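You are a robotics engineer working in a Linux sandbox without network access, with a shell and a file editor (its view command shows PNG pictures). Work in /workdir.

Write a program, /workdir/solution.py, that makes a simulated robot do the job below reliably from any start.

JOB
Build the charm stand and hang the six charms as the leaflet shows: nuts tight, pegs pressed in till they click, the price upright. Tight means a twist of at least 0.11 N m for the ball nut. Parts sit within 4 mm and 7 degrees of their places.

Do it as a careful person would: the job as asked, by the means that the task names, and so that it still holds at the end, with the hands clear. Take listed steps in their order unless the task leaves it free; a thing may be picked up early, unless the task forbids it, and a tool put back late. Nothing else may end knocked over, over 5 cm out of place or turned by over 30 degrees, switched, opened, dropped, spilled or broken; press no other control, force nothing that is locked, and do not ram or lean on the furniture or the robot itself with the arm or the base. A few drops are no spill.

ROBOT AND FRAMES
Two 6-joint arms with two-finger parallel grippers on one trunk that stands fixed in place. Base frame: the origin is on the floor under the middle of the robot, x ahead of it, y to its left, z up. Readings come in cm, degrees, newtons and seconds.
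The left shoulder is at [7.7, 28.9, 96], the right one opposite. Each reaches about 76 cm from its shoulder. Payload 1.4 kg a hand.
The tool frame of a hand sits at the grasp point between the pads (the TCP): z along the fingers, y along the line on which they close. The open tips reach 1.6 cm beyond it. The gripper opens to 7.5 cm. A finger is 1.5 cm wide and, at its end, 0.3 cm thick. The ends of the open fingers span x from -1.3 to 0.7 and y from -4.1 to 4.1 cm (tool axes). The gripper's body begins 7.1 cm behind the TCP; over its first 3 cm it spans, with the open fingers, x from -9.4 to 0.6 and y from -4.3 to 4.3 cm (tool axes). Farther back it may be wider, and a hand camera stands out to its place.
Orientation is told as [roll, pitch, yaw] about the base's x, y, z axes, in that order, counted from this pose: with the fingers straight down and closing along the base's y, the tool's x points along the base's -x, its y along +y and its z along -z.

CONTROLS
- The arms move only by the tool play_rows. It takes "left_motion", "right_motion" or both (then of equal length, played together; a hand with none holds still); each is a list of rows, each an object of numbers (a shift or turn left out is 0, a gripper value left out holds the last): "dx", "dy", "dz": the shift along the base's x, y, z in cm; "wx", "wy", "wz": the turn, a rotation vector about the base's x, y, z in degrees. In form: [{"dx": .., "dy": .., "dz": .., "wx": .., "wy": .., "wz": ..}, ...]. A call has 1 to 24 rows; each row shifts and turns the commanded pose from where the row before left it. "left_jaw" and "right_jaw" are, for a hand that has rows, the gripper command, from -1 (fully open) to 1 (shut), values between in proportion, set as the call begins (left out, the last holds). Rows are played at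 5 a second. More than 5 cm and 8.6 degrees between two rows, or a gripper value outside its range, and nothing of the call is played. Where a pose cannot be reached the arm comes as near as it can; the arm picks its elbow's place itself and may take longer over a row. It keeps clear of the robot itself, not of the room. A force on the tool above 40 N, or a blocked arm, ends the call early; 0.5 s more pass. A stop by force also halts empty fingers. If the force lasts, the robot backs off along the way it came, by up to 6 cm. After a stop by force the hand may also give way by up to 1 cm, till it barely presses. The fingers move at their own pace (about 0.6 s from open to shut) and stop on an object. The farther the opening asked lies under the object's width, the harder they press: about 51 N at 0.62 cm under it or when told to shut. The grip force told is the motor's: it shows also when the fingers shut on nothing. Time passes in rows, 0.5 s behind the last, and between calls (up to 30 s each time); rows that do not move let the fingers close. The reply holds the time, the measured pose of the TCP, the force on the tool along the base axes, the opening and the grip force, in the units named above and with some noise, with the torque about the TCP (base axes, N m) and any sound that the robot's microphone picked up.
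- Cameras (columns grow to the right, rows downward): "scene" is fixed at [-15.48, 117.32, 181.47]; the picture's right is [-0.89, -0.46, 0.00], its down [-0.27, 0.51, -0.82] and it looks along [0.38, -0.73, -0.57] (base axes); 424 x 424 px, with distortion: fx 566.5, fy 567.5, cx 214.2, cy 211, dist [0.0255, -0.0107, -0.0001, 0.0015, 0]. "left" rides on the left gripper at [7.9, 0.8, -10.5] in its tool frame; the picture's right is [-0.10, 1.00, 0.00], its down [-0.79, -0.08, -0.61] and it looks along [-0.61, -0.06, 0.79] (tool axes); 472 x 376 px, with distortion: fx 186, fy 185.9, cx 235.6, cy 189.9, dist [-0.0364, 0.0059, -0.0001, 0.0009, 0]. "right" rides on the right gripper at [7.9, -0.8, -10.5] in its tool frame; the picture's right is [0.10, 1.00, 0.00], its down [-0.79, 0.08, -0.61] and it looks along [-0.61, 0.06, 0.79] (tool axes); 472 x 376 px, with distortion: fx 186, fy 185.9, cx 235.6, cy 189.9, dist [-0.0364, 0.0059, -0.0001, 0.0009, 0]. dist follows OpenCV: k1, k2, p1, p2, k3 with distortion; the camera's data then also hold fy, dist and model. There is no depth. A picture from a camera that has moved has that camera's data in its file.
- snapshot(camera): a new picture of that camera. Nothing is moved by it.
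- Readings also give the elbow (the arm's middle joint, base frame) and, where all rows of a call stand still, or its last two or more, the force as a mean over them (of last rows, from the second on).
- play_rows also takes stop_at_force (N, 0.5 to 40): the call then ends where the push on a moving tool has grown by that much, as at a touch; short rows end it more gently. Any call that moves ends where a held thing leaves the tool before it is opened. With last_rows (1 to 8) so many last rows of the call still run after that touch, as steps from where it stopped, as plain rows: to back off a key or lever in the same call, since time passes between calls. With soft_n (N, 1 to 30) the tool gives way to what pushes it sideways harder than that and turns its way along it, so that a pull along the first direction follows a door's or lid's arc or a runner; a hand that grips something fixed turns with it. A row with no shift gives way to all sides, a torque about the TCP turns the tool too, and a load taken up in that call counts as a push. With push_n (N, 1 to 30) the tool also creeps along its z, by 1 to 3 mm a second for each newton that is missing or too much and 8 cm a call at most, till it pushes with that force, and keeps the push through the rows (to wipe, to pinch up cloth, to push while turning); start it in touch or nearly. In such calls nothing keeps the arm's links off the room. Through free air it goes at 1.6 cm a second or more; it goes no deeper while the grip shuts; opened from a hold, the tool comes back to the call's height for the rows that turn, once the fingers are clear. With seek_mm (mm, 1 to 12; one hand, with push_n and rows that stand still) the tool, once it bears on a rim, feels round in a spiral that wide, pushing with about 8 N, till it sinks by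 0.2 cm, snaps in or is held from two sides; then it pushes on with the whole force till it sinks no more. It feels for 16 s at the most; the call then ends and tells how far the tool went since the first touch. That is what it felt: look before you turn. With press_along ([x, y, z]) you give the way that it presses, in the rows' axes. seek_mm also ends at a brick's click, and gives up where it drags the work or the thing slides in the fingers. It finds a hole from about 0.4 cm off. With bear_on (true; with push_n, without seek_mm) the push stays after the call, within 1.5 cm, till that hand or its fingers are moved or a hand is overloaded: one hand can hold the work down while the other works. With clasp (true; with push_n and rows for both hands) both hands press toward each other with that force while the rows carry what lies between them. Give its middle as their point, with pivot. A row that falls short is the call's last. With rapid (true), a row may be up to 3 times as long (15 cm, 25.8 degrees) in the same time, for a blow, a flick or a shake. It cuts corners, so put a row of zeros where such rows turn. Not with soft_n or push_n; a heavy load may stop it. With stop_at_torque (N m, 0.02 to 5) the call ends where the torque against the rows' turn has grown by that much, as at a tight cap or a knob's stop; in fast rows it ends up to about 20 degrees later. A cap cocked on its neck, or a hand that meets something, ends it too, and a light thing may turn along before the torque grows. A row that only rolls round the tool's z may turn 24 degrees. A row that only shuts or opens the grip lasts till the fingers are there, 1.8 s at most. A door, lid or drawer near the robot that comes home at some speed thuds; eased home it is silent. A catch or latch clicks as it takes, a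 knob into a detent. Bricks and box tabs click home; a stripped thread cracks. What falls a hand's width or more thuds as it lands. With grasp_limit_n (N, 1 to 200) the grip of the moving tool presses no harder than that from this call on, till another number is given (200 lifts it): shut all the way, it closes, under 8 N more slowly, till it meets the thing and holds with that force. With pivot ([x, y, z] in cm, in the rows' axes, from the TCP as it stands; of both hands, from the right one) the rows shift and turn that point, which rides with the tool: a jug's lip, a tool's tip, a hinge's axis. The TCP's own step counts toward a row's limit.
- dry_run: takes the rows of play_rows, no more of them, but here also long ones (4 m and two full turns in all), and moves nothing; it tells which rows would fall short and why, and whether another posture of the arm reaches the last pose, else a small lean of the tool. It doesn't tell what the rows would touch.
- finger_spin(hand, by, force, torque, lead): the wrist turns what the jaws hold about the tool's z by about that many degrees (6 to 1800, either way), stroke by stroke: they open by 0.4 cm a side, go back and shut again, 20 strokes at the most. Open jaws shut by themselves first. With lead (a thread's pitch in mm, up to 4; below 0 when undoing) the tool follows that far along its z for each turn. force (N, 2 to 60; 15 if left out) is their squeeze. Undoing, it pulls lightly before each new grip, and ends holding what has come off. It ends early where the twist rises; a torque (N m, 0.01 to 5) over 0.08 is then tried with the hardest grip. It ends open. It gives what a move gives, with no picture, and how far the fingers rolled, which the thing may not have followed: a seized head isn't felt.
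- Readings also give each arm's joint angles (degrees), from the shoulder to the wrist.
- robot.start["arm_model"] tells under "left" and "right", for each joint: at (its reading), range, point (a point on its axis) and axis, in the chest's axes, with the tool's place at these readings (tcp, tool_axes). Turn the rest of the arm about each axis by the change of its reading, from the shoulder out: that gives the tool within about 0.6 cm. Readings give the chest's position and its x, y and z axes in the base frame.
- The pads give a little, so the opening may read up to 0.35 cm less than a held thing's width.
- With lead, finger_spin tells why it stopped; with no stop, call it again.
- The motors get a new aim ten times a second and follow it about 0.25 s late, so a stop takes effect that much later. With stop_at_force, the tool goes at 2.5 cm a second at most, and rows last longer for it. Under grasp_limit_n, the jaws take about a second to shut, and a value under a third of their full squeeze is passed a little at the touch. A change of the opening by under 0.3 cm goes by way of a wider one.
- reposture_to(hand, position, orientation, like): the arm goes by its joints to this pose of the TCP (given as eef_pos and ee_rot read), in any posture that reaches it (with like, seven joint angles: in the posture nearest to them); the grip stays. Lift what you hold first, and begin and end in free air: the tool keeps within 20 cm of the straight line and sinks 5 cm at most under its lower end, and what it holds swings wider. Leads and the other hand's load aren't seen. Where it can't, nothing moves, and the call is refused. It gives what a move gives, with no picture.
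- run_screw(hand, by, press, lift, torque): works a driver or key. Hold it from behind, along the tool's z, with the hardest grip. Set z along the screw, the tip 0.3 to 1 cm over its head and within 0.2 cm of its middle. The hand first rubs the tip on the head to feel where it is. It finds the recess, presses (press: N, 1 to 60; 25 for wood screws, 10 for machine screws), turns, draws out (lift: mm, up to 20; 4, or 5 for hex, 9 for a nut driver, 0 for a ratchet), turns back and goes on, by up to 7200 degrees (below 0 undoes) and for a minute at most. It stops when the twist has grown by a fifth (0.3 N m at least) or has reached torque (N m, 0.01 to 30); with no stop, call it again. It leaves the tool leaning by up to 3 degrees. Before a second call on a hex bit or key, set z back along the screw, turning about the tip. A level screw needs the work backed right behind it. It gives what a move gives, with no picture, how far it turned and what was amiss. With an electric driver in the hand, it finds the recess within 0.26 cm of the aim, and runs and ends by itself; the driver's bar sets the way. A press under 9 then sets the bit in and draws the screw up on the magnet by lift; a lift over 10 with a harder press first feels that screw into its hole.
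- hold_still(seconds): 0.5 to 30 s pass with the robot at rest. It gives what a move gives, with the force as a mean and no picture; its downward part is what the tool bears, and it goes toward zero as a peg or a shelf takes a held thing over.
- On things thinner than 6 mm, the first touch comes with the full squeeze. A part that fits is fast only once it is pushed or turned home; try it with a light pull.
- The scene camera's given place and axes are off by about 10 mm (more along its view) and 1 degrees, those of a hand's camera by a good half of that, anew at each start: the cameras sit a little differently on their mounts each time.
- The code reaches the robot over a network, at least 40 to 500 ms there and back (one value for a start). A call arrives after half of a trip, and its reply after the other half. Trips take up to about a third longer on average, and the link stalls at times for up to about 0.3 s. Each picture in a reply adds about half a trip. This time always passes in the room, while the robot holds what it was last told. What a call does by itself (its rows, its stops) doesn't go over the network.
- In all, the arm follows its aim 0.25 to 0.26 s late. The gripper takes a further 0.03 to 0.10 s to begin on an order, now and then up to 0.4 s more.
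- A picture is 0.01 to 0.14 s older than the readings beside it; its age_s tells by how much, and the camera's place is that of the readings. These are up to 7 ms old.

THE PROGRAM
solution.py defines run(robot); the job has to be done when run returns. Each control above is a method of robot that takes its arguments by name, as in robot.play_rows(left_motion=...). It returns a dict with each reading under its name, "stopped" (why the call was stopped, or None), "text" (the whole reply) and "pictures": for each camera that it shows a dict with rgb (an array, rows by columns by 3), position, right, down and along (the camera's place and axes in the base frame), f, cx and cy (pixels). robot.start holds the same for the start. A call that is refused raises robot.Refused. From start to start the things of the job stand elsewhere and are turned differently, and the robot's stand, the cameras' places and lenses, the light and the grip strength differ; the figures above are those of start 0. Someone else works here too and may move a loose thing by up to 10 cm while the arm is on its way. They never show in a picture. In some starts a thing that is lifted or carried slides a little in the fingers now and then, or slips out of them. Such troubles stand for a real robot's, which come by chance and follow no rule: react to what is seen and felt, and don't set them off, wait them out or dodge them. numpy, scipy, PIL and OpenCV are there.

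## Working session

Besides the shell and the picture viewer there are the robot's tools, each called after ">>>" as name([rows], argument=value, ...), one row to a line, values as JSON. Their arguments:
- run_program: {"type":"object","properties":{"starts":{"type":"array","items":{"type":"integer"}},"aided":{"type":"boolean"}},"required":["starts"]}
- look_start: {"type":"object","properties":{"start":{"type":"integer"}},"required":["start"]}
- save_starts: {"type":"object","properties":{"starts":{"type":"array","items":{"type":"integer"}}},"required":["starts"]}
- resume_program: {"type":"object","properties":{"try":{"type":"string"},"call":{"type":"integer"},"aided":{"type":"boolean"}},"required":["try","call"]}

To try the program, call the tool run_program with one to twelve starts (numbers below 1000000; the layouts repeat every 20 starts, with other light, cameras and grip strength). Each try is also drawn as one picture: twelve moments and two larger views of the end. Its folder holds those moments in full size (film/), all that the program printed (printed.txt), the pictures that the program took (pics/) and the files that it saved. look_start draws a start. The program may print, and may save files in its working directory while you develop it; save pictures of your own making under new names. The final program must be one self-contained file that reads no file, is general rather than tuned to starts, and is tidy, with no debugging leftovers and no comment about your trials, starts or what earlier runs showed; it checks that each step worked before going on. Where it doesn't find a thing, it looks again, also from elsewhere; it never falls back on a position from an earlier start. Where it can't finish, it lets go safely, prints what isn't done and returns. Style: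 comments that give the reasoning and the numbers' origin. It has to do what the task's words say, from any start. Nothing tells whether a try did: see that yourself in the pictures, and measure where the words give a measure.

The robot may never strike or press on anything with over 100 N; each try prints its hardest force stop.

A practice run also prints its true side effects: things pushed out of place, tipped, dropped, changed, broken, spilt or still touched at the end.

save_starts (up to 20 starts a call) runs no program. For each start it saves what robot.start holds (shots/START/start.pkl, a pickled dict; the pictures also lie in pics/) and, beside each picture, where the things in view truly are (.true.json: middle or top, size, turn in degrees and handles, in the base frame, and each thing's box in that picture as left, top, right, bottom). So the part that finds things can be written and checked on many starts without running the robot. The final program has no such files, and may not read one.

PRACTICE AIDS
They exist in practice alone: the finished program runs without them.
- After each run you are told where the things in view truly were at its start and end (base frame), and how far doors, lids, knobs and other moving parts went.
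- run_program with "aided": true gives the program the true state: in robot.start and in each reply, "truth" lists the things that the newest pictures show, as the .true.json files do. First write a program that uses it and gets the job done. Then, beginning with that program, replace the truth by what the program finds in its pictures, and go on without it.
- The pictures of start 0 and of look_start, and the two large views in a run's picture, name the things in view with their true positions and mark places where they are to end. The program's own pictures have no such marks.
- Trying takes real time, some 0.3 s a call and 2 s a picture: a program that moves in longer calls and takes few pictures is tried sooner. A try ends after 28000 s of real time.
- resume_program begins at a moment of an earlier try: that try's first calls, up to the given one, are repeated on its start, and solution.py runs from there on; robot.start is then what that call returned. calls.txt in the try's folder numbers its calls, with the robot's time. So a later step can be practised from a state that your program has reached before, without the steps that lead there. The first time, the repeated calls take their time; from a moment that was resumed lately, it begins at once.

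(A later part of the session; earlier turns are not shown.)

View /workdir/runs/030_start2/film.png

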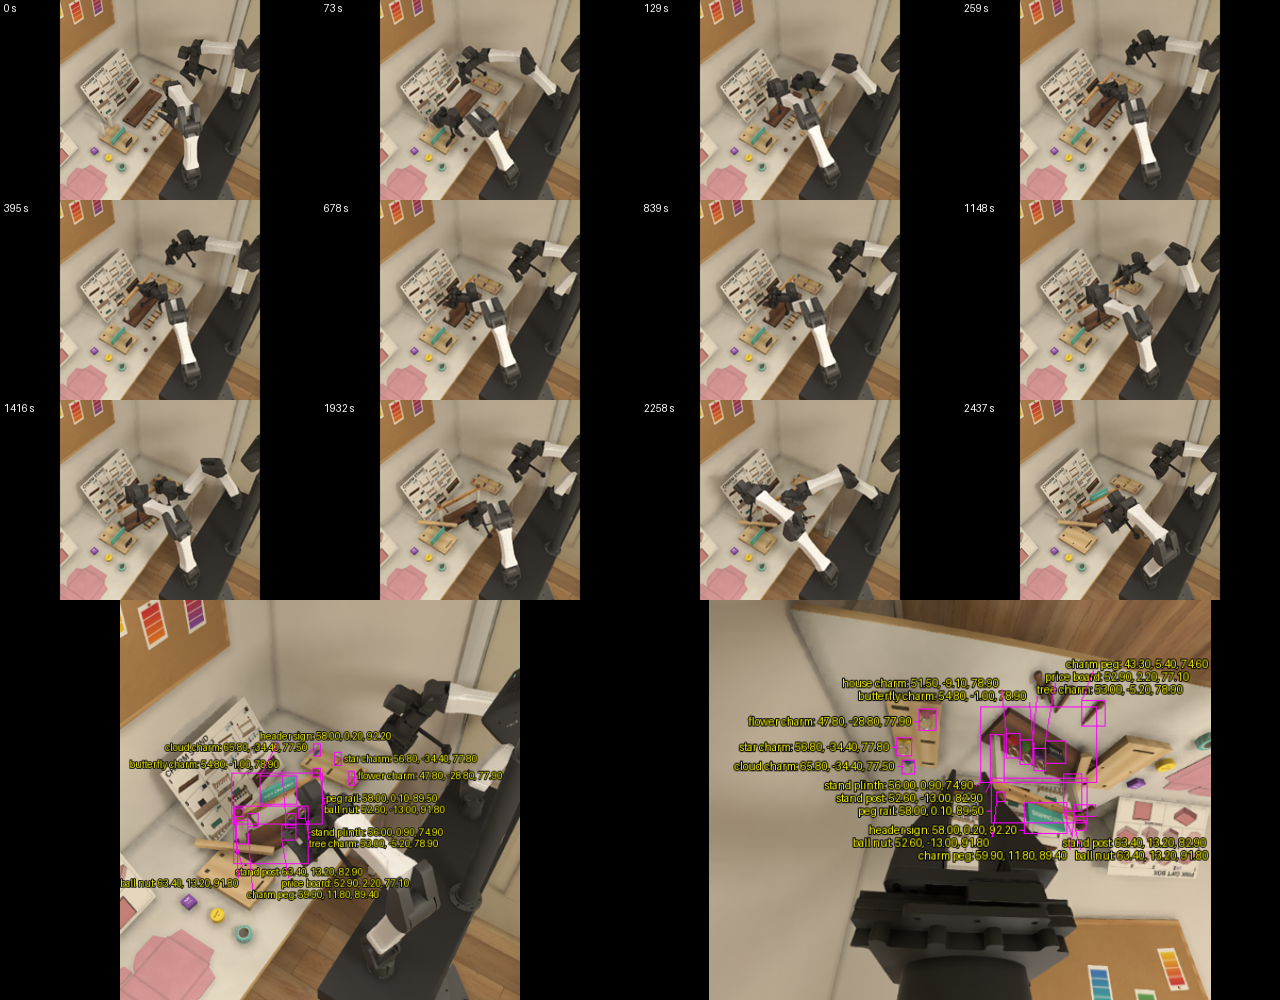

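```bash
cd /workdir/runs && grep -E "STROKE|pulled|PECK nut" 030_start2/log.txt | cut -c1-230 | sed 's/, 0)/)/g'
```

```text
[486|533]   pulled [ 0.07  0.04 -0.26] [ 0.09  0.05 -0.28] 0.03 [(61.2, 9.6, 82.9, -90.0, 1), (61.3, -18.8, 82.9, 90.0)]
[486|533] PECK nut 1 0 [ True] [-0.   -0.    0.01] [ 0.07  0.04 -0.26] [(61.1, 9.8, 92.5, -86.0, 1), (39.4, 12.0, 75.2, -87.0)]
[498|556] STROKE nut 1 0 88.83 False 2.38 [0.0, -0.05, 0.07] 0.61 [(61.6, 9.8, 92.4, -175.0, 1), (39.4, 12.0, 75.2, -87.0)] [(59.1, -4.7, 74.9, -90.0)]
[505|570] STROKE nut 1 89 88.94 False 2.38 [-0.02, -0.08, 0.07] 0.6 [(61.7, 10.0, 92.4, 96.0, 2), (39.4, 12.0, 75.2, -87.0)] [(59.1, -4.7, 74.9, -90.0)]
[513|586] STROKE nut 1 178 88.61 False 2.38 [0.01, -0.12, 0.05] 0.59 [(61.6, 10.0, 92.4, 7.0, 2), (39.4, 12.0, 75.2, -87.0)] [(59.1, -4.7, 74.9, -90.0)]
[520|600] STROKE nut 1 266 88.9 False 2.38 [0.02, -0.08, 0.09] 0.57 [(61.6, 9.9, 92.4, -83.0, 2), (39.4, 12.0, 75.2, -87.0)] [(59.1, -4.7, 74.9, -90.0)]
[527|614] STROKE nut 1 355 88.83 False 2.38 [0.01, -0.05, 0.02] 0.55 [(61.6, 9.9, 92.4, -173.0, 2), (39.4, 12.0, 75.2, -87.0)] [(59.1, -4.7, 74.9, -90.0)]
[534|629] STROKE nut 1 444 89.05 False 2.4 [-0.01, -0.11, 0.07] 0.53 [(61.7, 10.1, 92.3, 97.0, 2), (39.4, 12.0, 75.2, -87.0)] [(59.1, -4.7, 74.9, -90.0)]
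[541|643] STROKE nut 1 533 88.69 False 2.4 [0.01, -0.04, 0.05] 0.52 [(61.7, 10.0, 92.3, 7.0, 2), (39.4, 12.0, 75.2, -87.0)] [(59.1, -4.7, 74.9, -90.0)]
[548|658] STROKE nut 1 622 88.81 False 2.4 [0.02, -0.08, 0.06] 0.5 [(61.7, 10.0, 92.3, -82.0, 2), (39.4, 12.0, 75.2, -87.0)] [(59.1, -4.7, 74.9, -90.0)]
[555|672] STROKE nut 1 711 89.02 False 2.4 [0.0, -0.08, 0.07] 0.47 [(61.6, 10.0, 92.3, -172.0, 2), (39.4, 12.0, 75.2, -87.0)] [(59.1, -4.7, 74.9, -90.0)]
[562|687] STROKE nut 1 800 88.74 False 2.38 [0.06, -0.1, 0.03] 0.45 [(61.6, 9.9, 92.2, 97.0, 2), (39.4, 12.0, 75.2, -87.0)] [(59.1, -4.7, 74.9, -90.0)]
[569|701] STROKE nut 1 888 88.65 False 2.4 [0.01, -0.08, 0.09] 0.43 [(61.6, 9.9, 92.2, 8.0, 2), (39.4, 12.0, 75.2, -87.0)] [(59.1, -4.7, 74.9, -90.0)]
[576|716] STROKE nut 1 977 88.92 False 2.4 [0.01, -0.06, 0.06] 0.4 [(61.7, 10.0, 92.2, -82.0, 2), (39.4, 12.0, 75.2, -87.0)] [(59.1, -4.7, 74.9, -90.0)]
[583|730] STROKE nut 1 1066 89.24 False 2.4 [0.06, -0.08, 0.06] 0.38 [(61.6, 9.9, 92.2, -173.0, 2), (39.4, 12.0, 75.2, -87.0)] [(59.1, -4.7, 74.9, -90.0)]
[590|744] STROKE nut 1 1155 89.01 False 2.4 [0.03, -0.06, 0.04] 0.35 [(61.6, 9.9, 92.1, 98.0, 2), (39.4, 12.0, 75.2, -87.0)] [(59.1, -4.7, 74.9, -90.0)]
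[597|759] STROKE nut 1 1244 88.82 False 2.4 [0.01, -0.1, 0.04] 0.34 [(61.7, 10.0, 92.1, 8.0, 2), (39.4, 12.0, 75.2, -87.0)] [(59.1, -4.7, 74.9, -90.0)]
[604|773] STROKE nut 1 1333 89.09 False 2.4 [0.01, -0.06, 0.04] 0.32 [(61.7, 10.0, 92.1, -82.0, 2), (39.4, 12.0, 75.2, -87.0)] [(59.1, -4.7, 74.9, -90.0)]
[611|787] STROKE nut 1 1422 88.89 False 2.4 [0.03, -0.06, 0.08] 0.3 [(61.7, 10.0, 92.1, -172.0, 2), (39.4, 12.0, 75.2, -87.0)] [(59.1, -4.7, 74.9, -90.0)]
[618|802] STROKE nut 1 1511 88.82 False 2.4 [0.03, -0.06, 0.03] 0.27 [(61.7, 9.9, 92.0, 98.0, 2), (39.4, 12.0, 75.2, -87.0)] [(59.1, -4.7, 74.9, -90.0)]
[625|816] STROKE nut 1 1600 89.06 False 2.4 [-0.03, -0.07, 0.05] 0.25 [(61.7, 10.0, 92.0, 7.0, 2), (39.4, 12.0, 75.2, -87.0)] [(59.1, -4.7, 74.9, -90.0)]
[633|833] STROKE nut 1 1689 88.89 False 2.4 [-0.05, -0.01, 0.03] 0.22 [(61.8, 9.9, 92.0, -83.0, 2), (39.4, 12.0, 75.2, -87.0)] [(59.1, -4.7, 74.9, -90.0)]
[640|847] STROKE nut 1 1778 89.15 False 2.38 [-0.02, -0.05, 0.06] 0.2 [(61.7, 9.8, 92.0, -173.0, 2), (39.4, 12.0, 75.2, -87.0)] [(59.1, -4.7, 74.9, -90.0)]
[647|861] STROKE nut 1 1867 89.14 False 2.4 [0.03, -0.09, 0.05] 0.15 [(61.7, 9.9, 91.9, 97.0, 2), (39.4, 12.0, 75.2, -87.0)] [(59.1, -4.7, 74.9, -90.0)]
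[654|876] STROKE nut 1 1956 89.39 False 2.4 [-0.02, -0.06, 0.02] 0.13 [(61.7, 9.8, 91.9, 7.0, 1), (39.4, 12.0, 75.2, -87.0)] [(59.1, -4.7, 74.9, -90.0)]
[662|892] STROKE nut 1 2046 89.36 False 2.4 [-0.02, -0.03, 0.07] 0.11 [(61.6, 9.6, 91.9, -82.0, 1), (39.4, 12.0, 75.2, -87.0)] [(59.2, -4.7, 74.9, -90.0)]
[671|909] STROKE nut 1 2135 50.71 True 2.47 [0.04, 0.02, 0.01] 0.1 [(62.1, 10.0, 91.9, -116.0, 1), (39.4, 12.0, 75.2, -87.0)] [(58.9, -4.0, 74.9, -93.0)]
[678|922] STROKE nut 1 2186 88.75 False 2.21 [-0.01, -0.02, 0.16] 0.1 [(61.6, 12.0, 91.9, -120.0, 3), (39.4, 12.0, 75.2, -87.0)] [(58.6, -2.6, 74.9, -95.0)]
[686|936] STROKE nut 1 2274 12.91 True 2.5 [0.01, 0.01, -0.02] 0.07 [(61.4, 12.0, 91.9, -121.0, 2), (39.4, 12.0, 75.2, -87.0)] [(57.9, -1.9, 74.9, -97.0)]
[693|950] STROKE nut 1 2287 87.91 False 2.45 [0.03, -0.05, 0.08] 0.07 [(62.7, 12.7, 91.9, -146.0, 1), (39.4, 12.0, 75.2, -87.0)] [(56.4, -0.2, 74.9, -108.0)]
[701|969] STROKE nut 1 2375 90.88 False 2.14 [-0.02, -0.03, 0.02] 0.04 [(62.1, 14.3, 91.9, -143.0, 4), (39.4, 12.0, 75.2, -87.0)] [(56.2, 0.5, 74.9, -108.0)]
[710|984] STROKE nut 1 2466 27.32 True 2.42 [0.09, -0.05, 0.04] 0.05 [(62.6, 13.4, 91.8, -146.0), (39.4, 12.0, 75.2, -87.0)] [(56.2, 0.5, 74.9, -108.0)]
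[718|1000] STROKE nut 1 2493 91.65 False 2.11 [0.0, -0.01, 0.04] 0.04 [(61.8, 14.8, 91.9, -143.0, 5), (39.4, 12.0, 75.2, -87.0)] [(56.2, 0.7, 74.9, -107.0)]
[725|1016] STROKE nut 1 2585 91.01 False 2.16 [-0.01, -0.04, 0.04] 0.03 [(61.8, 14.8, 91.9, -143.0, 5), (39.4, 12.0, 75.2, -87.0)] [(56.2, 0.7, 74.9, -107.0)]
[734|1030] STROKE nut 1 2676 17.82 True 2.35 [0.04, -0.02, 0.07] 0.04 [(62.2, 13.6, 91.9, -145.0, 1), (39.4, 12.0, 75.2, -87.0)] [(56.2, 0.6, 74.9, -107.0)]
[741|1044] STROKE nut 1 2694 91.42 False 2.16 [-0.05, 0.0, 0.1] 0.06 [(61.7, 14.9, 91.9, -144.0, 5), (39.4, 12.0, 75.2, -87.0)] [(56.1, 0.7, 74.9, -107.0)]
[749|1058] STROKE nut 1 2785 20.88 True 2.35 [0.06, -0.02, 0.05] 0.05 [(62.2, 13.7, 91.9, -147.0, 1), (39.4, 12.0, 75.2, -87.0)] [(56.0, 0.8, 74.9, -108.0)]
[757|1068] STROKE nut 1 2806 19.31 True 2.35 [-0.05, -0.05, 0.07] 0.06 [(62.1, 13.7, 91.9, -147.0, 1), (39.4, 12.0, 75.2, -87.0)] [(56.0, 0.8, 74.9, -108.0)]
[785|1106]   pulled [ 0.13 -0.05 -0.31] [ 0.11 -0.13 -0.3 ] 0.13 [(62.4, 13.7, 82.9, -110.0), (53.8, -13.4, 83.1, 72.0)]
[785|1106] PECK nut 0 0 [ True] [-0.02  0.    0.01] [ 0.13 -0.05 -0.31] [(62.4, 13.7, 91.8, -147.0), (53.7, -13.3, 92.6, -104.0)]
[797|1128] STROKE nut 0 0 89.18 False 2.38 [0.01, -0.03, 0.05] 0.66 [(62.5, 13.6, 91.8, -146.0), (53.9, -13.3, 92.5, 174.0, 1)] [(56.0, 0.8, 74.9, -108.0)]
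[804|1142] STROKE nut 0 89 89.45 False 2.35 [-0.03, -0.05, 0.03] 0.64 [(62.4, 13.7, 91.8, -147.0), (53.8, -13.2, 92.4, 87.0, 1)] [(56.0, 0.8, 74.9, -108.0)]
[811|1157] STROKE nut 0 179 89.62 False 2.38 [-0.01, -0.01, 0.04] 0.6 [(62.5, 13.6, 91.8, -146.0), (53.9, -13.3, 92.4, -2.0, 1)] [(56.0, 0.8, 74.9, -108.0)]
[818|1171] STROKE nut 0 268 89.65 False 2.38 [-0.01, -0.01, 0.04] 0.57 [(62.5, 13.6, 91.8, -146.0), (53.9, -13.3, 92.4, -91.0, 1)] [(56.0, 0.8, 74.9, -108.0)]
[825|1186] STROKE nut 0 358 90.0 False 2.38 [-0.03, -0.02, 0.01] 0.54 [(62.5, 13.6, 91.8, -146.0), (53.9, -13.3, 92.4, 179.0, 1)] [(56.0, 0.8, 74.9, -108.0)]
[832|1200] STROKE nut 0 448 90.08 False 2.38 [-0.02, -0.04, 0.04] 0.51 [(62.4, 13.6, 91.8, -147.0), (53.8, -13.3, 92.3, 88.0, 1)] [(56.0, 0.8, 74.9, -108.0)]
[839|1214] STROKE nut 0 538 89.94 False 2.38 [-0.02, 0.02, 0.0] 0.48 [(62.5, 13.6, 91.8, -146.0), (53.9, -13.3, 92.3, -1.0, 1)] [(56.0, 0.8, 74.9, -108.0)]
[846|1228] STROKE nut 0 628 89.65 False 2.38 [-0.04, -0.01, 0.07] 0.45 [(62.4, 13.6, 91.8, -147.0), (53.8, -13.3, 92.3, -91.0)] [(56.0, 0.8, 74.9, -108.0)]
[853|1243] STROKE nut 0 718 89.86 False 2.38 [-0.02, -0.03, 0.05] 0.42 [(62.5, 13.6, 91.8, -146.0), (53.9, -13.3, 92.2, 179.0, 1)] [(56.0, 0.8, 74.9, -108.0)]
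[860|1257] STROKE nut 0 807 89.66 False 2.38 [-0.03, -0.01, 0.02] 0.38 [(62.5, 13.6, 91.8, -146.0), (53.9, -13.3, 92.2, 89.0, 1)] [(56.0, 0.8, 74.9, -108.0)]
[867|1272] STROKE nut 0 897 89.25 False 2.4 [-0.02, -0.03, 0.02] 0.36 [(62.5, 13.7, 91.8, -146.0), (54.1, -13.3, 92.2, 0.0, 1)] [(56.0, 0.8, 74.9, -108.0)]
[874|1286] STROKE nut 0 986 89.34 False 2.4 [-0.02, 0.01, 0.05] 0.33 [(62.5, 13.7, 91.8, -146.0), (53.9, -13.3, 92.2, -91.0)] [(56.0, 0.8, 74.9, -108.0)]
[881|1301] STROKE nut 0 1076 89.95 False 2.38 [-0.06, -0.02, 0.0] 0.31 [(62.5, 13.6, 91.8, -146.0), (53.9, -13.3, 92.1, 179.0)] [(56.0, 0.8, 74.9, -108.0)]
[888|1315] STROKE nut 0 1166 89.47 False 2.38 [-0.04, -0.02, 0.04] 0.28 [(62.5, 13.7, 91.8, -146.0), (54.0, -13.3, 92.1, 89.0, 1)] [(56.0, 0.8, 74.9, -108.0)]
[895|1329] STROKE nut 0 1255 89.63 False 2.38 [-0.02, -0.03, 0.06] 0.26 [(62.5, 13.7, 91.8, -146.0), (53.9, -13.3, 92.1, -1.0, 1)] [(56.0, 0.8, 74.9, -108.0)]
[902|1344] STROKE nut 0 1345 89.11 False 2.4 [-0.02, 0.02, 0.06] 0.23 [(62.5, 13.6, 91.8, -146.0), (54.0, -13.3, 92.1, -90.0, 1)] [(56.0, 0.8, 74.9, -108.0)]
[909|1358] STROKE nut 0 1434 89.55 False 2.4 [-0.06, 0.02, 0.05] 0.21 [(62.4, 13.6, 91.8, -146.0), (54.0, -13.4, 92.0, 180.0, 1)] [(56.0, 0.8, 74.9, -108.0)]
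[916|1373] STROKE nut 0 1523 89.25 False 2.4 [-0.02, -0.01, 0.03] 0.18 [(62.5, 13.7, 91.8, -146.0), (54.0, -13.3, 92.0, 91.0, 1)] [(56.0, 0.8, 74.9, -108.0)]
[923|1387] STROKE nut 0 1613 89.44 False 2.4 [-0.04, 0.0, 0.03] 0.16 [(62.4, 13.6, 91.8, -146.0), (54.0, -13.4, 92.0, 1.0)] [(56.0, 0.8, 74.9, -108.0)]
[930|1401] STROKE nut 0 1702 89.03 False 2.4 [0.02, -0.03, 0.04] 0.13 [(62.5, 13.7, 91.8, -146.0), (54.0, -13.3, 92.0, -88.0, 1)] [(56.0, 0.8, 74.9, -108.0)]
[937|1416] STROKE nut 0 1791 89.24 False 2.4 [-0.03, 0.0, 0.03] 0.11 [(62.4, 13.6, 91.8, -146.0), (53.9, -13.3, 91.9, -177.0, 1)] [(56.0, 0.8, 74.9, -108.0)]
[944|1430] STROKE nut 0 1880 89.63 False 2.42 [-0.02, -0.02, 0.02] 0.07 [(62.4, 13.6, 91.8, -146.0), (54.0, -13.3, 91.9, 93.0, 1)] [(56.0, 0.8, 74.9, -108.0)]
[951|1444] STROKE nut 0 1970 89.5 False 2.4 [-0.06, 0.03, 0.03] 0.04 [(62.4, 13.6, 91.8, -146.0), (54.0, -13.3, 91.9, 3.0, 1)] [(56.0, 0.8, 74.9, -108.0)]
[958|1459] STROKE nut 0 2059 89.47 False 2.42 [-0.03, 0.02, 0.09] 0.02 [(62.5, 13.6, 91.8, -146.0), (53.9, -13.3, 91.9, -86.0)] [(56.0, 0.8, 74.9, -108.0)]
[965|1476] STROKE nut 0 2149 89.62 False 2.35 [-0.08, -0.01, 0.17] -0.0 [(62.1, 13.7, 91.9, -147.0, 1), (53.2, -13.2, 91.9, -124.0, 1)] [(55.9, 0.8, 74.9, -108.0)]
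[974|1491] STROKE nut 0 2239 13.08 True 2.47 [0.03, 0.02, 0.04] 0.0 [(62.4, 13.5, 91.9, -148.0, 1), (52.8, -13.1, 91.9, -128.0, 1)] [(55.8, 0.8, 74.9, -110.0)]
[983|1502] STROKE nut 0 2252 16.52 True 2.47 [-0.03, -0.02, 0.0] 0.01 [(62.4, 13.4, 91.9, -150.0, 1), (52.0, -12.9, 91.9, -132.0, 1)] [(55.5, 0.9, 74.9, -112.0)]
```

```bash
cd /workdir/runs && grep -E "STEP|DONE|FAILED|GAVE UP|CRASH|PLACED|MOVED|!!|PECK" 030_start7/log.txt | grep -v "torque grew" | cut -c1-220; grep -E "STROKE" 030_start7/log.txt | cut -c1-200 | awk 'NR%4==0'
```

```text
[9|14] STEP left post
[30|43] PECK post 0 0 [ True] [ 0.   -0.   -0.01] [ 0.02  0.03 -0.43] [(63.8, 10.8, 84.0, -98.0, 1), (62.7, 21.1, 83.5, -82.0, 0)]
[37|52] PLACED post 0 [0.03 0.01 0.08] [ 0.12  0.18 -0.46] [(63.8, 10.7, 82.9, -98.0, 0), (62.7, 21.1, 83.5, -82.0, 0)] [(59.4, -3.0, 74.9, -99.0, 0)]
[37|52] DONE left post 66 s
[37|52] STEP right post
[37|52] FAILED install ('post 1',) no free way nd, grip, hold.approach)
[68|103] PECK post 1 0 [ True] [-0.   -0.   -0.01] [ 0.01 -0.02 -0.33] [(63.8, 10.7, 82.9, -98.0, 0), (59.5, -17.2, 84.1, -97.0, 2)]
[75|112] PLACED post 1 [0.01 0.01 0.03] [-0.01 -0.12  0.6 ] [(63.8, 10.7, 82.9, -98.0, 0), (59.6, -17.4, 82.9, -97.0, 0)] [(59.5, -3.1, 74.9, -98.0, 0)]
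[75|112] DONE right post 86 s
[75|112] STEP rail
[113|178] PECK rail 0 [False False] [-0.01  0.01 -0.01 -0.01  0.01  0.  ] [-0.   -0.13  0.07 -0.04 -0.02  0.11] [(61.6, -3.7, 92.8, -99.0, 89)]
[119|183] PECK rail 1 [False False] [-0.13  0.09  0.04 -0.12  0.07  0.03] [-0.13  0.01  0.1  -0.11  0.11  0.11] [(61.5, -3.6, 92.9, -99.0, 90)]
[129|193] PECK rail 2 [False False] [ 0.1  -0.1   0.04  0.11 -0.07  0.01] [ 0.07 -0.22  0.01  0.1  -0.12  0.11] [(61.8, -3.8, 92.8, -99.0, 90)]
[143|207] PECK rail 3 [False False] [-0.13  0.19  0.05 -0.14  0.07  0.04] [-0.2   0.04  0.08 -0.14  0.13  0.11] [(61.5, -3.6, 92.8, -99.0, 89)]
[157|220] PECK rail 4 [False False] [ 0.09  0.02  0.04  0.07 -0.04  0.02] [ 0.08 -0.2   0.07  0.11 -0.1   0.12] [(61.7, -3.8, 93.1, -99.0, 90)]
[171|234] PECK rail 5 [False False] [-0.08  0.17  0.03 -0.07  0.05  0.03] [-0.08 -0.04  0.01  0.01  0.05  0.11] [(61.6, -3.6, 92.8, -99.0, 91)]
[185|248] PECK rail 6 [False False] [-0.19  0.23  0.05 -0.21  0.07  0.05] [-0.15  0.05  0.23 -0.18  0.16  0.1 ] [(61.4, -3.5, 92.9, -99.0, 91)]
[197|260] PECK rail 7 [False False] [-0.2  -0.18  0.06 -0.14 -0.03  0.05] [-0.09 -0.17  0.01 -0.3  -0.04  0.12] [(61.5, -3.7, 92.8, -99.0, 91)]
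[209|271] PECK rail 8 [False False] [ 0.08  0.04  0.04  0.04 -0.03  0.02] [ 0.17 -0.07  0.06  0.1   0.04  0.12] [(61.8, -3.7, 93.0, -99.0, 91)]
[222|283] PECK rail 9 [ True  True] [-0.04  0.23  0.04 -0.06  0.    0.02] [-0.03  0.11 -0.3  -0.08  0.22 -0.62] [(61.6, -3.5, 92.3, -99.0, 89)]
[229|293] PLACED rail [ 0.03 -0.06  0.09] [-0.17  0.06  0.04] [(61.7, -3.5, 89.5, -98.0, 90)] [(59.5, -3.1, 74.9, -98.0, 0)]
[229|293] DONE rail 240 s
[229|293] STEP nut 0 started
[255|328] PECK nut 0 0 [ True] [-0. -0. -0.] [ 0.15  0.07 -0.28] [(39.2, 22.3, 75.2, 5.0, 0), (63.8, 11.0, 92.5, 20.0, 1)]
[261|334] PLACED nut 0 [0.01 0.01 0.67] [-0.03  0.1  -0.02] [(39.2, 22.3, 75.2, 5.0, 0), (63.7, 10.7, 92.4, 20.0, 0)] [(59.5, -3.1, 74.9, -98.0, 0)]
[261|334] DONE nut 0 started 55 s
[261|334] STEP nut 0 tight
[495|814] DONE nut 0 tight 584 s
[495|814] STEP nut 1 started
[504|830] FAILED start_nut ('nut 1',) the fingers missed it ine 2313, in attempt
[545|883] PECK nut 1 0 [ True] [-0.01  0.01 -0.  ] [ 0.05  0.02 -0.27] [(53.2, -12.7, 92.5, -75.0, 1), (65.0, 12.9, 91.8, -37.0, 0)]
[551|889] PLACED nut 1 [-0.01  0.02  0.62] [-0.15 -0.04 -0.01] [(53.0, -12.7, 92.4, -75.0, 1), (65.0, 12.9, 91.8, -37.0, 0)] [(57.0, 1.0, 74.9, -115.0, 0)]
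[551|889] DONE nut 1 started 122 s
[551|889] STEP nut 1 tight
[595|973] FAILED tighten ('nut 1',) it doesn't get tight Traceback (most recent call last):
[605|984] GAVE UP nut 1 tight NoWay('no free way')
[605|984] STEP price
[627|1019] PECK price 0 [False False] [ 0.02 -0.02 -0.    0.02 -0.02 -0.01] [ 0.11 -0.16  0.02  0.07 -0.15  0.02] [(54.7, 2.8, 78.2, -113.0, 1)]
[632|1023] PECK price 1 [False False] [ 0.12 -0.06 -0.01  0.11 -0.06 -0.01] [ 0.18 -0.22  0.02  0.13 -0.2   0.02] [(54.7, 2.7, 78.2, -113.0, 1)]
[637|1027] PECK price 2 [False False] [-0.14  0.08  0.02 -0.15  0.08  0.02] [-0.08 -0.07  0.04 -0.13 -0.05  0.02] [(54.6, 2.9, 78.3, -114.0, 1)]
[647|1037] PECK price 3 [False False] [ 0.18 -0.08 -0.02  0.17 -0.08 -0.02] [ 0.29 -0.2   0.08  0.22 -0.18  0.03] [(54.9, 2.7, 78.2, -114.0, 1)]
[656|1045] PECK price 4 [False False] [-0.12  0.11  0.02 -0.12  0.11  0.02] [-0.05 -0.    0.11 -0.15  0.04  0.01] [(54.6, 2.9, 78.3, -114.0, 2)]
[661|1050] PECK price 5 [False False] [-0.01  0.05  0.01 -0.01  0.06  0.01] [ 0.13 -0.12  0.08  0.04 -0.08  0.01] [(54.7, 2.8, 78.2, -114.0, 1)]
[666|1054] PECK price 6 [False False] [ 0.19 -0.03 -0.01  0.18 -0.03 -0.01] [ 0.39 -0.24  0.12  0.29 -0.21  0.03] [(54.9, 2.7, 78.2, -114.0, 1)]
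[675|1063] PECK price 7 [False False] [-0.06 -0.07  0.01 -0.06 -0.07  0.01] [ 0.11 -0.18  0.03  0.07 -0.17  0.02] [(54.8, 2.7, 78.4, -114.0, 1)]
[680|1067] PECK price 8 [False False] [-0.27  0.11  0.05 -0.26  0.1   0.05] [-0.17 -0.    0.08 -0.23  0.02  0.02] [(54.6, 2.9, 78.7, -114.0, 1)]
[687|1073] PECK price 9 [False False] [ 0.16  0.05 -0.    0.15  0.06 -0.01] [ 0.27 -0.06  0.15  0.16 -0.01  0.02] [(54.9, 2.8, 78.5, -114.0, 1)]
[692|1077] PECK price 10 [False False] [ 0.27 -0.21 -0.01  0.29 -0.22 -0.02] [ 0.35 -0.28  0.03  0.34 -0.28  0.04] [(55.0, 2.6, 78.4, -113.0, 0)]
[698|1082] PECK price 11 [False False] [-0.13 -0.01  0.02 -0.13 -0.    0.02] [-0.08 -0.05  0.01 -0.07 -0.06  0.02] [(54.6, 2.8, 78.3, -113.0, 1)]
[704|1088] PECK price 12 [False False] [ 0.34 -0.06 -0.02  0.32 -0.06 -0.03] [ 0.54 -0.19  0.1   0.49 -0.17  0.03] [(55.1, 2.7, 78.2, -114.0, 1)]
[711|1094] PECK price 13 [False False] [-0.36  0.17  0.07 -0.33  0.16  0.07] [-0.2   0.07  0.04 -0.2   0.07  0.02] [(54.5, 3.0, 78.2, -114.0, 2)]
[716|1098] PECK price 14 [False False] [-0.05  0.12  0.02 -0.06  0.13  0.01] [ 0.09 -0.01  0.09  0.03  0.01  0.01] [(54.7, 2.9, 78.3, -114.0, 1)]
[723|1104] PECK price 15 [False False] [ 0.06 -0.12 -0.01  0.05 -0.11 -0.  ] [ 0.13 -0.14  0.02  0.14 -0.14  0.02] [(54.9, 2.7, 78.5, -113.0, 0)]
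[729|1110] PECK price 16 [False False] [-0.    0.06  0.01 -0.    0.06  0.01] [ 0.15 -0.09  0.06  0.12 -0.08  0.02] [(54.8, 2.8, 78.4, -114.0, 1)]
[735|1115] PECK price 17 [False False] [-0.14 -0.05  0.02 -0.15 -0.05  0.02] [-0.02 -0.16 -0.01  0.04 -0.18  0.05] [(54.7, 2.7, 78.4, -113.0, 1)]
[742|1121] PECK price 18 [False False] [ 0.22 -0.02 -0.    0.21 -0.01 -0.01] [ 0.21 -0.14  0.04  0.19 -0.13  0.02] [(54.9, 2.8, 78.4, -114.0, 0)]
[747|1125] PECK price 19 [False False] [-0.29  0.08  0.06 -0.29  0.08  0.06] [-0.3  -0.01  0.   -0.26 -0.02  0.03] [(54.4, 2.9, 78.3, -113.0, 2)]
[747|1125] FAILED install ('price',) it doesn't go in Traceback (most recent call last):
[772|1160] PECK price 0 [False False] [-0.    0.   -0.01 -0.    0.   -0.  ] [ 0.14 -0.09  0.08  0.08 -0.07  0.01] [(54.8, 3.1, 78.5, -114.0, 1)]
[776|1162] PECK price 1 [False False] [-0.11  0.06  0.02 -0.11  0.06  0.02] [ 0.03 -0.08  0.08 -0.02 -0.06  0.  ] [(54.8, 3.1, 78.4, -114.0, 1)]
[783|1169] PECK price 2 [False False] [ 0.14 -0.06 -0.02  0.14 -0.06 -0.02] [ 0.26 -0.21  0.05  0.22 -0.2   0.  ] [(54.9, 3.0, 78.2, -114.0, 1)]
[791|1176] PECK price 3 [False False] [-0.19  0.09  0.03 -0.19  0.09  0.03] [-0.13 -0.05  0.05 -0.16 -0.04  0.01] [(54.7, 3.1, 78.5, -114.0, 1)]
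[797|1181] PECK price 4 [False False] [ 0.1  -0.01 -0.01  0.1  -0.01 -0.01] [ 0.34 -0.15  0.12  0.26 -0.11  0.01] [(55.0, 3.0, 78.4, -115.0, 2)]
[802|1185] PECK price 5 [False False] [0.   0.02 0.01 0.   0.02 0.01] [ 0.04 -0.12  0.05  0.01 -0.1   0.  ] [(54.8, 3.1, 78.4, -114.0, 1)]
[811|1194] PECK price 6 [False False] [-0.24  0.13  0.03 -0.24  0.13  0.02] [-0.16 -0.04  0.07 -0.2  -0.03  0.01] [(54.6, 3.2, 78.4, -114.0, 1)]
[818|1200] PECK price 7 [False False] [ 0.25 -0.12 -0.03  0.25 -0.11 -0.03] [ 0.41 -0.25  0.1   0.35 -0.23  0.01] [(55.1, 3.0, 78.3, -114.0, 2)]
[824|1206] PECK price 8 [False False] [-0.32  0.14  0.02 -0.32  0.14  0.02] [-0.2  -0.03  0.07 -0.24 -0.02  0.01] [(54.6, 3.2, 78.2, -114.0, 1)]
[829|1210] PECK price 9 [False False] [-0.08 -0.07  0.01 -0.08 -0.07  0.01] [ 0.05 -0.18  0.02  0.03 -0.17 -0.  ] [(54.8, 3.1, 78.2, -114.0, 1)]
[838|1218] PECK price 10 [False False] [-0.05  0.14  0.04 -0.05  0.14  0.03] [-0.06  0.09  0.02 -0.04  0.08  0.01] [(54.8, 3.3, 78.6, -114.0, 1)]
[844|1224] PECK price 11 [False False] [ 0.17 -0.13 -0.03  0.18 -0.13 -0.03] [ 0.24 -0.21 -0.03  0.32 -0.24  0.07] [(55.1, 3.0, 78.6, -113.0, 2)]
[853|1232] PECK price 12 [False False] [-0.32  0.14  0.03 -0.32  0.14  0.02] [-0.31  0.08 -0.01 -0.25  0.05  0.06] [(54.6, 3.3, 78.5, -113.0, 0)]
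[860|1239] PECK price 13 [False False] [-0.02 -0.11 -0.   -0.03 -0.11 -0.01] [ 0.1  -0.29 -0.01  0.09 -0.28  0.  ] [(54.8, 3.0, 78.2, -114.0, 1)]
[869|1247] PECK price 14 [False False] [-0.04  0.19  0.05 -0.05  0.2   0.04] [0.03 0.06 0.   0.05 0.05 0.01] [(54.8, 3.3, 78.3, -114.0, 1)]
[874|1251] PECK price 15 [False False] [ 0.22 -0.06 -0.03  0.22 -0.06 -0.04] [ 0.27 -0.2  -0.03  0.35 -0.23  0.08] [(55.1, 3.1, 78.3, -113.0, 2)]
[883|1260] PECK price 16 [False False] [-0.12 -0.05  0.02 -0.13 -0.04  0.02] [-0.22  0.02  0.08 -0.28  0.04  0.02] [(54.6, 3.3, 78.5, -114.0, 1)]
[889|1265] PECK price 17 [False False] [-0.15  0.18  0.03 -0.15  0.17  0.03] [-0.08  0.08 -0.   -0.06  0.07  0.02] [(54.7, 3.4, 78.2, -113.0, 1)]
[901|1277] PECK price 18 [False False] [ 0.27 -0.26 -0.06  0.28 -0.26 -0.07] [ 0.47 -0.36  0.03  0.45 -0.35  0.02] [(55.2, 2.9, 78.2, -114.0, 3)]
[906|1281] PECK price 19 [False False] [ 0.1   0.06 -0.02  0.1   0.06 -0.02] [ 0.23 -0.14  0.09  0.15 -0.11  0.01] [(54.9, 3.1, 78.2, -114.0, 2)]
[906|1281] FAILED install ('price',) it doesn't go in Traceback (most recent call last):
[929|1314] PECK price 0 [False False] [ 0.02 -0.01 -0.    0.02 -0.01 -0.01] [-0.   -0.01 -0.04  0.07 -0.04  0.07] [(55.5, 3.2, 78.2, -111.0, 1)]
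[937|1321] PECK price 1 [False False] [-0.09  0.03  0.   -0.09  0.03  0.  ] [ 0.02 -0.04 -0.01  0.05 -0.06  0.07] [(55.5, 3.1, 78.2, -111.0, 1)]
[942|1325] PECK price 2 [False False] [ 0.15 -0.09 -0.04  0.15 -0.1  -0.04] [ 0.34 -0.18  0.04  0.37 -0.19  0.13] [(55.7, 3.0, 78.2, -111.0, 1)]
[947|1329] PECK price 3 [False False] [-0.16  0.06  0.01 -0.16  0.06  0.01] [-0.19  0.05  0.03 -0.15  0.04  0.11] [(55.3, 3.2, 78.3, -111.0, 1)]
[955|1337] PECK price 4 [False False] [ 0.   -0.07 -0.01  0.   -0.07 -0.01] [-0.02 -0.08 -0.03  0.06 -0.1   0.1 ] [(55.5, 3.1, 78.4, -111.0, 1)]
[963|1344] PECK price 5 [False False] [ 0.12 -0.05 -0.03  0.12 -0.05 -0.03] [ 0.22 -0.09  0.06  0.25 -0.1   0.13] [(55.7, 3.0, 78.4, -111.0, 1)]
[972|1353] PECK price 6 [False False] [-0.17  0.03  0.02 -0.18  0.03  0.01] [-0.1  -0.06 -0.03 -0.02 -0.09  0.11] [(55.4, 3.1, 78.3, -111.0, 1)]
[978|1358] PECK price 7 [False False] [ 0.26 -0.1  -0.05  0.26 -0.1  -0.04] [ 0.36 -0.14  0.05  0.38 -0.15  0.11] [(55.8, 3.0, 78.5, -111.0, 1)]
[986|1365] PECK price 8 [False False] [ 0.08 -0.12 -0.03  0.08 -0.12 -0.02] [ 0.17 -0.24  0.05  0.26 -0.27  0.21] [(55.6, 3.0, 78.3, -111.0, 2)]
[992|1370] PECK price 9 [False False] [-0.21  0.07  0.03 -0.21  0.07  0.03] [-0.19 -0.04  0.02 -0.11 -0.06  0.15] [(55.4, 3.1, 78.4, -111.0, 1)]
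[997|1374] PECK price 10 [False False] [ 0.34 -0.09 -0.05  0.35 -0.1  -0.04] [ 0.56 -0.18  0.06  0.55 -0.18  0.09] [(55.9, 3.0, 78.2, -112.0, 1)]
[1003|1380] PECK price 11 [False False] [ 0.11  0.04 -0.02  0.1   0.04 -0.02] [ 0.02 -0.01 -0.01  0.05 -0.02  0.06] [(55.5, 3.2, 78.2, -111.0, 1)]
[1009|1385] PECK price 12 [False False] [-0.36  0.19  0.06 -0.36  0.19  0.06] [-0.33  0.13  0.03 -0.27  0.11  0.11] [(55.2, 3.3, 78.4, -111.0, 1)]
[1015|1390] PECK price 13 [False False] [ 0.18 -0.15 -0.04  0.19 -0.15 -0.04] [ 0.33 -0.23  0.04  0.42 -0.26  0.19] [(55.8, 2.9, 78.3, -111.0, 2)]
[1025|1400] PECK price 14 [False False] [-0.11 -0.06  0.01 -0.12 -0.05  0.02] [-0.01 -0.2   0.02 -0.01 -0.2   0.06] [(55.2, 3.1, 78.4, -112.0, 0)]
[1032|1406] PECK price 15 [False False] [-0.07  0.14 -0.01 -0.08  0.14 -0.01] [-0.1   0.01  0.1  -0.18  0.04  0.04] [(55.3, 3.2, 78.5, -113.0, 1)]
[1037|1410] PECK price 16 [False False] [-0.18 -0.02  0.03 -0.18 -0.02  0.03] [-0.08 -0.16  0.01 -0.08 -0.15  0.06] [(55.3, 3.1, 78.4, -112.0, 1)]
[1043|1415] PECK price 17 [False False] [ 0.17  0.01 -0.02  0.17  0.01 -0.02] [ 0.42 -0.09  0.18  0.28 -0.04  0.05] [(55.7, 3.1, 78.4, -113.0, 2)]
[1049|1420] PECK price 18 [False False] [ 0.2  -0.27 -0.1   0.21 -0.27 -0.1 ] [ 0.24 -0.34  0.03  0.25 -0.35  0.11] [(55.6, 2.9, 78.6, -112.0, 2)]
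[1055|1426] PECK price 19 [False False] [ 0.38 -0.1  -0.05  0.4  -0.11 -0.03] [ 0.63 -0.17  0.05  0.74 -0.2   0.21] [(56.0, 3.1, 78.3, -111.0, 3)]
[1055|1426] FAILED install ('price',) it doesn't go in Traceback (most recent call last):
[1082|1462] PECK price 0 [False False] [ 0.01 -0.01 -0.01  0.01 -0.01 -0.01] [-0.05 -0.04  0.    0.01 -0.06  0.04] [(55.4, 3.1, 78.6, -111.0, 1)]
[1087|1466] PECK price 1 [False False] [ 0.11 -0.05 -0.02  0.11 -0.05 -0.02] [ 0.26 -0.08  0.03  0.29 -0.09  0.04] [(55.6, 3.1, 78.2, -112.0, 1)]
[1098|1476] PECK price 2 [False False] [-0.15  0.07  0.03 -0.15  0.07  0.03] [-0.15  0.03  0.03 -0.08  0.01  0.08] [(55.3, 3.2, 78.2, -111.0, 0)]
[1105|1483] PECK price 3 [False False] [-0.09  0.    0.02 -0.09  0.    0.02] [-0.08  0.01 -0.01 -0.   -0.01  0.05] [(55.3, 3.2, 78.2, -111.0, 1)]
[1114|1491] PECK price 4 [False False] [ 0.07 -0.09 -0.01  0.07 -0.09 -0.01] [ 0.03 -0.29  0.01  0.06 -0.3   0.06] [(55.4, 2.9, 78.2, -112.0, 1)]
[1120|1497] PECK price 5 [False False] [ 0.21 -0.08 -0.03  0.21 -0.08 -0.03] [ 0.51 -0.28  0.12  0.45 -0.25  0.03] [(55.7, 2.9, 78.3, -113.0, 2)]
[1125|1501] PECK price 6 [False False] [-0.1  -0.04  0.02 -0.1  -0.04  0.01] [-0.13 -0.14  0.03 -0.11 -0.15  0.04] [(55.2, 3.1, 78.4, -112.0, 1)]
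[1134|1509] PECK price 7 [False False] [ 0.07 -0.16 -0.01  0.07 -0.16 -0.01] [ 0.14 -0.28  0.01  0.2  -0.3   0.06] [(55.5, 2.9, 78.3, -112.0, 2)]
[1140|1514] PECK price 8 [False False] [-0.26  0.09  0.03 -0.26  0.09  0.03] [-0.18  0.01  0.08 -0.19  0.01  0.04] [(55.2, 3.2, 78.2, -112.0, 1)]
[1146|1520] PECK price 9 [False False] [ 0.18 -0.15 -0.02  0.18 -0.15 -0.02] [ 0.24 -0.24  0.02  0.26 -0.25  0.04] [(55.5, 2.9, 78.3, -112.0, 2)]
[1155|1528] PECK price 10 [False False] [ 0.06  0.07  0.01  0.05  0.07 -0.  ] [ 0.27 -0.08  0.13  0.22 -0.06  0.03] [(55.5, 3.1, 78.3, -113.0, 2)]
[1160|1532] PECK price 11 [False False] [-0.15  0.07  0.03 -0.15  0.07  0.03] [-0.18 -0.01  0.06 -0.18 -0.02  0.04] [(55.0, 3.2, 78.4, -112.0, 1)]
[1166|1537] PECK price 12 [False False] [ 0.25 -0.12 -0.04  0.25 -0.12 -0.04] [ 0.43 -0.21  0.08  0.41 -0.21  0.03] [(55.6, 3.0, 78.2, -112.0, 3)]
[1174|1544] PECK price 13 [False False] [-0.02  0.07  0.02 -0.02  0.07  0.02] [ 0.16 -0.09  0.11  0.12 -0.07  0.03] [(55.4, 3.1, 78.2, -112.0, 2)]
[1182|1552] PECK price 14 [False False] [-0.08 -0.1   0.01 -0.08 -0.1   0.01] [-0.09 -0.19 -0.01 -0.02 -0.22  0.04] [(55.3, 3.0, 78.6, -112.0, 2)]
[1189|1558] PECK price 15 [False False] [-0.22  0.18  0.05 -0.22  0.19  0.05] [-0.16  0.06  0.1  -0.17  0.06  0.03] [(55.1, 3.3, 78.3, -113.0, 2)]
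[1194|1562] PECK price 16 [False False] [ 0.2  -0.13 -0.02  0.2  -0.13 -0.02] [ 0.35 -0.21  0.05  0.37 -0.21  0.03] [(55.6, 3.0, 78.2, -112.0, 3)]
[1199|1566] PECK price 17 [False False] [-0.15 -0.01  0.02 -0.15 -0.02  0.01] [-0.2  -0.03  0.03 -0.16 -0.04  0.04] [(55.1, 3.2, 78.2, -112.0, 2)]
[1204|1571] PECK price 18 [False False] [-0.21  0.2   0.05 -0.21  0.2   0.05] [-0.12  0.06  0.1  -0.13  0.07  0.02] [(55.2, 3.2, 78.3, -113.0, 2)]
[1209|1575] PECK price 19 [False False] [ 0.2  -0.   -0.01  0.2  -0.   -0.02] [ 0.32 -0.12  0.09  0.31 -0.11  0.02] [(55.6, 3.0, 78.2, -113.0, 3)]
[1209|1575] FAILED install ('price',) it doesn't go in Traceback (most recent call last):
[1209|1575] GAVE UP price Failed("it doesn't go in")
[287|394] STROKE nut 0 268 88.96 False 2.5 [-0.02, -0.08, 0.04] 0.63 [(39.2, 22.3, 75.2, 5.0, 0), (64.0, 10.7, 92.4, 23.0, 1)] [(59.5, -3.1, 74.9, -98.0, 0)]
[315|453] STROKE nut 0 626 89.25 False 2.5 [-0.02, -0.11, 0.04] 0.55 [(39.2, 22.3, 75.2, 5.0, 0), (64.0, 10.9, 92.3, 26.0, 1)] [(59.5, -3.1, 74.9, -98.0, 0)]
[344|514] STROKE nut 0 982 89.22 False 2.4 [0.02, -0.05, 0.0] 0.46 [(39.2, 22.3, 75.2, 5.0, 0), (64.0, 11.0, 92.2, 44.0, 2)] [(59.5, -3.1, 74.9, -98.0, 0)]
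[373|575] STROKE nut 0 1339 89.13 False 2.37 [0.04, -0.06, 0.08] 0.38 [(39.2, 22.3, 75.2, 5.0, 0), (64.1, 10.9, 92.1, 50.0, 2)] [(59.5, -3.1, 74.9, -98.0, 0)]
[403|638] STROKE nut 0 1696 89.15 False 2.4 [0.03, -0.04, 0.01] 0.3 [(39.2, 22.3, 75.2, 5.0, 0), (64.1, 10.9, 92.0, 54.0, 1)] [(59.5, -3.1, 74.9, -98.0, 0)]
[435|703] STROKE nut 0 2053 89.4 False 2.4 [0.0, -0.05, 0.03] 0.2 [(39.2, 22.3, 75.2, 5.0, 0), (64.0, 10.7, 91.9, 57.0, 1)] [(59.5, -3.1, 74.9, -98.0, 0)]
[468|772] STROKE nut 0 2409 5.98 True 2.5 [0.04, -0.03, 0.01] 0.12 [(39.2, 22.3, 75.2, 5.0, 0), (64.0, 12.7, 92.0, -23.0, 0)] [(57.8, -0.2, 74.9, -107.0, 0)]
[557|907] STROKE nut 1 0 0.0 False 0.0 [-0.02, 0.0, 0.02] 0.62 [(55.3, -8.5, 92.4, -74.0, 0), (66.9, 17.3, 91.8, -36.0, 0)] [(59.1, 5.2, 74.9, -114.0, 0)]
[585|957] STROKE nut 1 0 0.0 False 0.0 [-0.04, -0.04, -0.03] 0.63 [(55.3, -8.6, 92.4, -74.0, 0), (66.9, 17.3, 91.8, -36.0, 0)] [(59.1, 5.2, 74.9, -114.0, 0)]
```

```bash
cd /workdir/runs && awk -F'[[|]' '$2>=1124 && $2<=1157' 030_start2/log.txt | grep -v "^ " | cut -c1-250; awk -F'[[|]' '$2>=1124 && $2<=1157' 030_start2/trace.txt | cut -c1-170
```

```text
[1124|1653] LOOK 236 right 
[1124|1653] PLACED peg 0 [ 0.05 -0.02 -0.05] [-0.    0.23  0.1 ] [(57.8, 0.1, 89.5, -111.0, 90), (59.5, 11.8, 89.5, -110.0, 90)] [(55.7, 0.9, 74.9, -111.0, 0)]
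[1124|1653] DONE peg 1 124 s
[1124|1653] CHECKPOINT peg_1 call 1124
[1124|1653] STEP peg 2
[1124|1653]   peg plans [(np.float64(5.552230941023139), 'peg 1', 'left'), (np.float64(4.055386436934504), 'peg 5', 'right')]
[1124|1653] PLAN peg 5 right [-4.98  0.    0.67] [ 0.77  0.   -0.64] False
[1126|1659] LOOK 237 right kitrack:0.55/22 pegrack:0.51/75 peg1:0.24/17 peg2:0.31/16 peg3:0.29/14 peg4:0.12/8 peg5:0.38/8 star:0.40/15
[1128|1661] LOOK 238 right pegrack:0.42/69 peg1:0.25/16 peg3:0.08/13 peg4:0.43/7 star:0.53/15
[1131|1666]   at grip [-0.41  0.28 -0.02] [-0.31 -0.91  0.43]
[1132|1667]   clasp peg 5 right 1.49 of 1.4
[1134|1669]    strayed? peg rack 0.08 0.27 (12.796235498941943, 16.842601837688232)
[1134|1669] LOOK 239 right plinth:0.09/70 kitrack:0.39/18 pegrack:0.00/97 peg1:0.04/56 peg2:0.15/40 peg3:0.07/29 peg4:0.47/17 peg5:0.06/16 cloud:0.17/6
[1137|1677]    surprise plinth 13.76 18.39 8.01
[1137|1677]    surprise kit rack 6.75 11.48 4.27
[1137|1677]    strayed? peg rack 0.02 0.13 (5.199657320143689, 4.940782976178938)
[1137|1677] LOOK 240 right pegrack:0.00/42 peg0:0.16/25 peg1:0.05/21 peg5:0.05/19 nut1:0.17/18
[1138|1682]   !! play_rows stopped in row 19 (right hand): the held thing left the tool; the commanded pose is now the measured one
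[1139|1683] FAILED press_peg (Seat(base='rail', local=array([[ 1. ,  0. ,  0. , -0.9],
[1145|1689]    strayed? peg rack 0.03 0.18 (17.88941624018595, 1.8522749992697622)
[1145|1689] LOOK 241 left pegrack:0.00/41 peg2:0.08/51 peg3:0.00/34 peg4:0.00/22 charmrack:0.50/16 nut1:0.57/61 star:0.00/7
[1147|1694]    strayed? peg rack 0.02 0.3 (13.687334094422175, 6.137040123900368)
[1147|1694] LOOK 242 left pegrack:0.00/48 peg1:0.00/8 peg2:0.00/10 peg3:0.17/12 peg4:0.00/8
[1148|1694]    strayed? peg rack 0.02 0.1 (4.461794981522033, 11.698150593370883)
[1148|1694] LOOK 243 right kitrack:0.42/12 pegrack:0.00/64 peg0:0.33/18 peg1:0.00/66 peg2:0.03/37 peg3:0.17/12
[1150|1699]    strayed? peg rack 0.0 0.22 (12.693001926512954, 6.147360740797965)
[1150|1699] LOOK 244 right price:0.57/14 pegrack:0.00/57 peg1:0.00/22 peg2:0.00/19 peg3:0.00/14 peg4:0.00/10 nut1:0.56/9 house:0.50/6
[1150|1699]   peg plans [(np.float64(5.589791098062381), 'peg 1', 'left'), (np.float64(4.123275761879325), 'peg 4', 'right')]
[1150|1699] PLAN peg 4 right [-4.98  0.    0.67] [ 0.77  0.   -0.64] False
[1152|1704]    strayed? peg rack 0.13 0.33 (6.508773226021574, 15.520766703670663)
[1152|1704] LOOK 245 right plinth:0.47/38 pegrack:0.00/112 peg1:0.35/17 star:0.50/14 cloud:0.00/6
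[1154|1706]    strayed? peg rack 0.15 0.36 (2.2100723113502267, 7.355037877606052)
[1154|1706] LOOK 246 right plinth:0.49/45 pegrack:0.00/113 peg4:0.33/6 star:0.57/14
[1155|1708]   !! play_rows stopped in row 5 (right hand): the force on the tool passed its limit at 40 N (the readings are from after the stop); the commanded pose is now the measured one
[1156|1709] FAILED press_peg (Seat(base='rail', local=array([[ 1. ,  0. ,  0. , -0.9],
[1125|1659] right 16 aim [ 40.11 -13.11  79.4 ] miss [-0.15 -0.15 -0.  ] dq [-0.05 -0.29  0.29  0.26  0.04  0.26] q [ 37.  22. 138. -20. 121.  28.] w 3.41
[1127|1661] right 3 aim [ 41.42 -13.08  77.71] miss [0.22 0.27 0.29] dq [ 0.22 -0.17 -0.07 -0.61  0.27  0.23] q [ 36.  27. 135. -22. 121.  27.] w 3.41
[1129|1663] right 3 aim [ 42.8  -13.34  76.43] miss [0.34 0.3  0.36] dq [ 0.12 -0.2  -0.32 -0.38  0.15  0.3 ] q [ 34.  32. 132. -25. 120.  26.] w 3.41
[1130|1664] right 2 aim [ 42.8  -13.35  76.44] miss [0.28 0.27 0.31] dq [ 0.16 -0.16 -0.08 -0.78  0.15  0.01] q [ 34.  32. 133. -25. 120.  26.] w 3.41
[1131|1666] right 2 aim [ 42.81 -13.36  76.44] miss [0.29 0.25 0.31] dq [ 0.17 -0.14 -0.08 -0.8   0.29  0.04] q [ 34.  32. 133. -25. 120.  26.] w 3.41
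[1133|1669] right 4 aim [ 43.12 -13.1   80.26] miss [-0.31 -0.16 -0.39] dq [-0.    0.34 -0.06  0.86 -0.15  0.02] q [ 34.  25. 132. -17. 120.  26.] w 1.49
[1135|1673] left 13 aim [ 31.11  20.43 104.42] miss [0.19 0.05 0.63] dq [-0.2  -0.42 -0.8   0.01 -0.07 -0.5 ] q [ 21. -17. 105.  62.  94.  12.] w 3.24
[1136|1677] right 14 aim [52.14  9.29 89.67] miss [-0.33 -0.27 -0.8 ] dq [ 0.05  0.09  0.61  0.72  0.04 -0.1 ] q [ 44.  41. 104. -32. 118.  72.] w 1.49
[1144|1689] right 4 aim [50.02  8.42 90.5 ] miss [-0.49 -1.29 -2.16] dq [-0.19  0.51  1.4   2.    1.26 -0.12] q [ 46.  36. 109. -28. 121.  72.] w 1.99
[1146|1694] left 17 aim [ 31.15  20.42 104.66] miss [-0.06  0.08 -0.02] dq [-0.11  0.02 -0.03  0.23 -0.01 -0.1 ] q [ 21. -16. 105.  62.  94.  12.] w 1.99
[1149|1699] right 17 aim [ 30.01 -22.74 103.89] miss [-0.09 -1.18 -1.18] dq [ 0.03 -2.53  4.99 -3.57  3.3  -1.81] q [ 20. -18. 110.  63. 100.   9.] w 1.99
[1151|1704] right 13 aim [40.38 -8.46 78.95] miss [-0.6  -1.25 -2.16] dq [ 0.54  3.87  1.14 -2.73  3.28 -0.44] q [ 43.  32. 130. -15. 128.  32.] w 3.41
[1153|1706] right 4 aim [41.89 -8.27 77.74] miss [-0.16 -0.88 -1.64] dq [ 0.45  3.42  0.07 -2.    3.32 -0.21] q [ 42.  36. 126. -16. 128.  32.] w 3.41
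```

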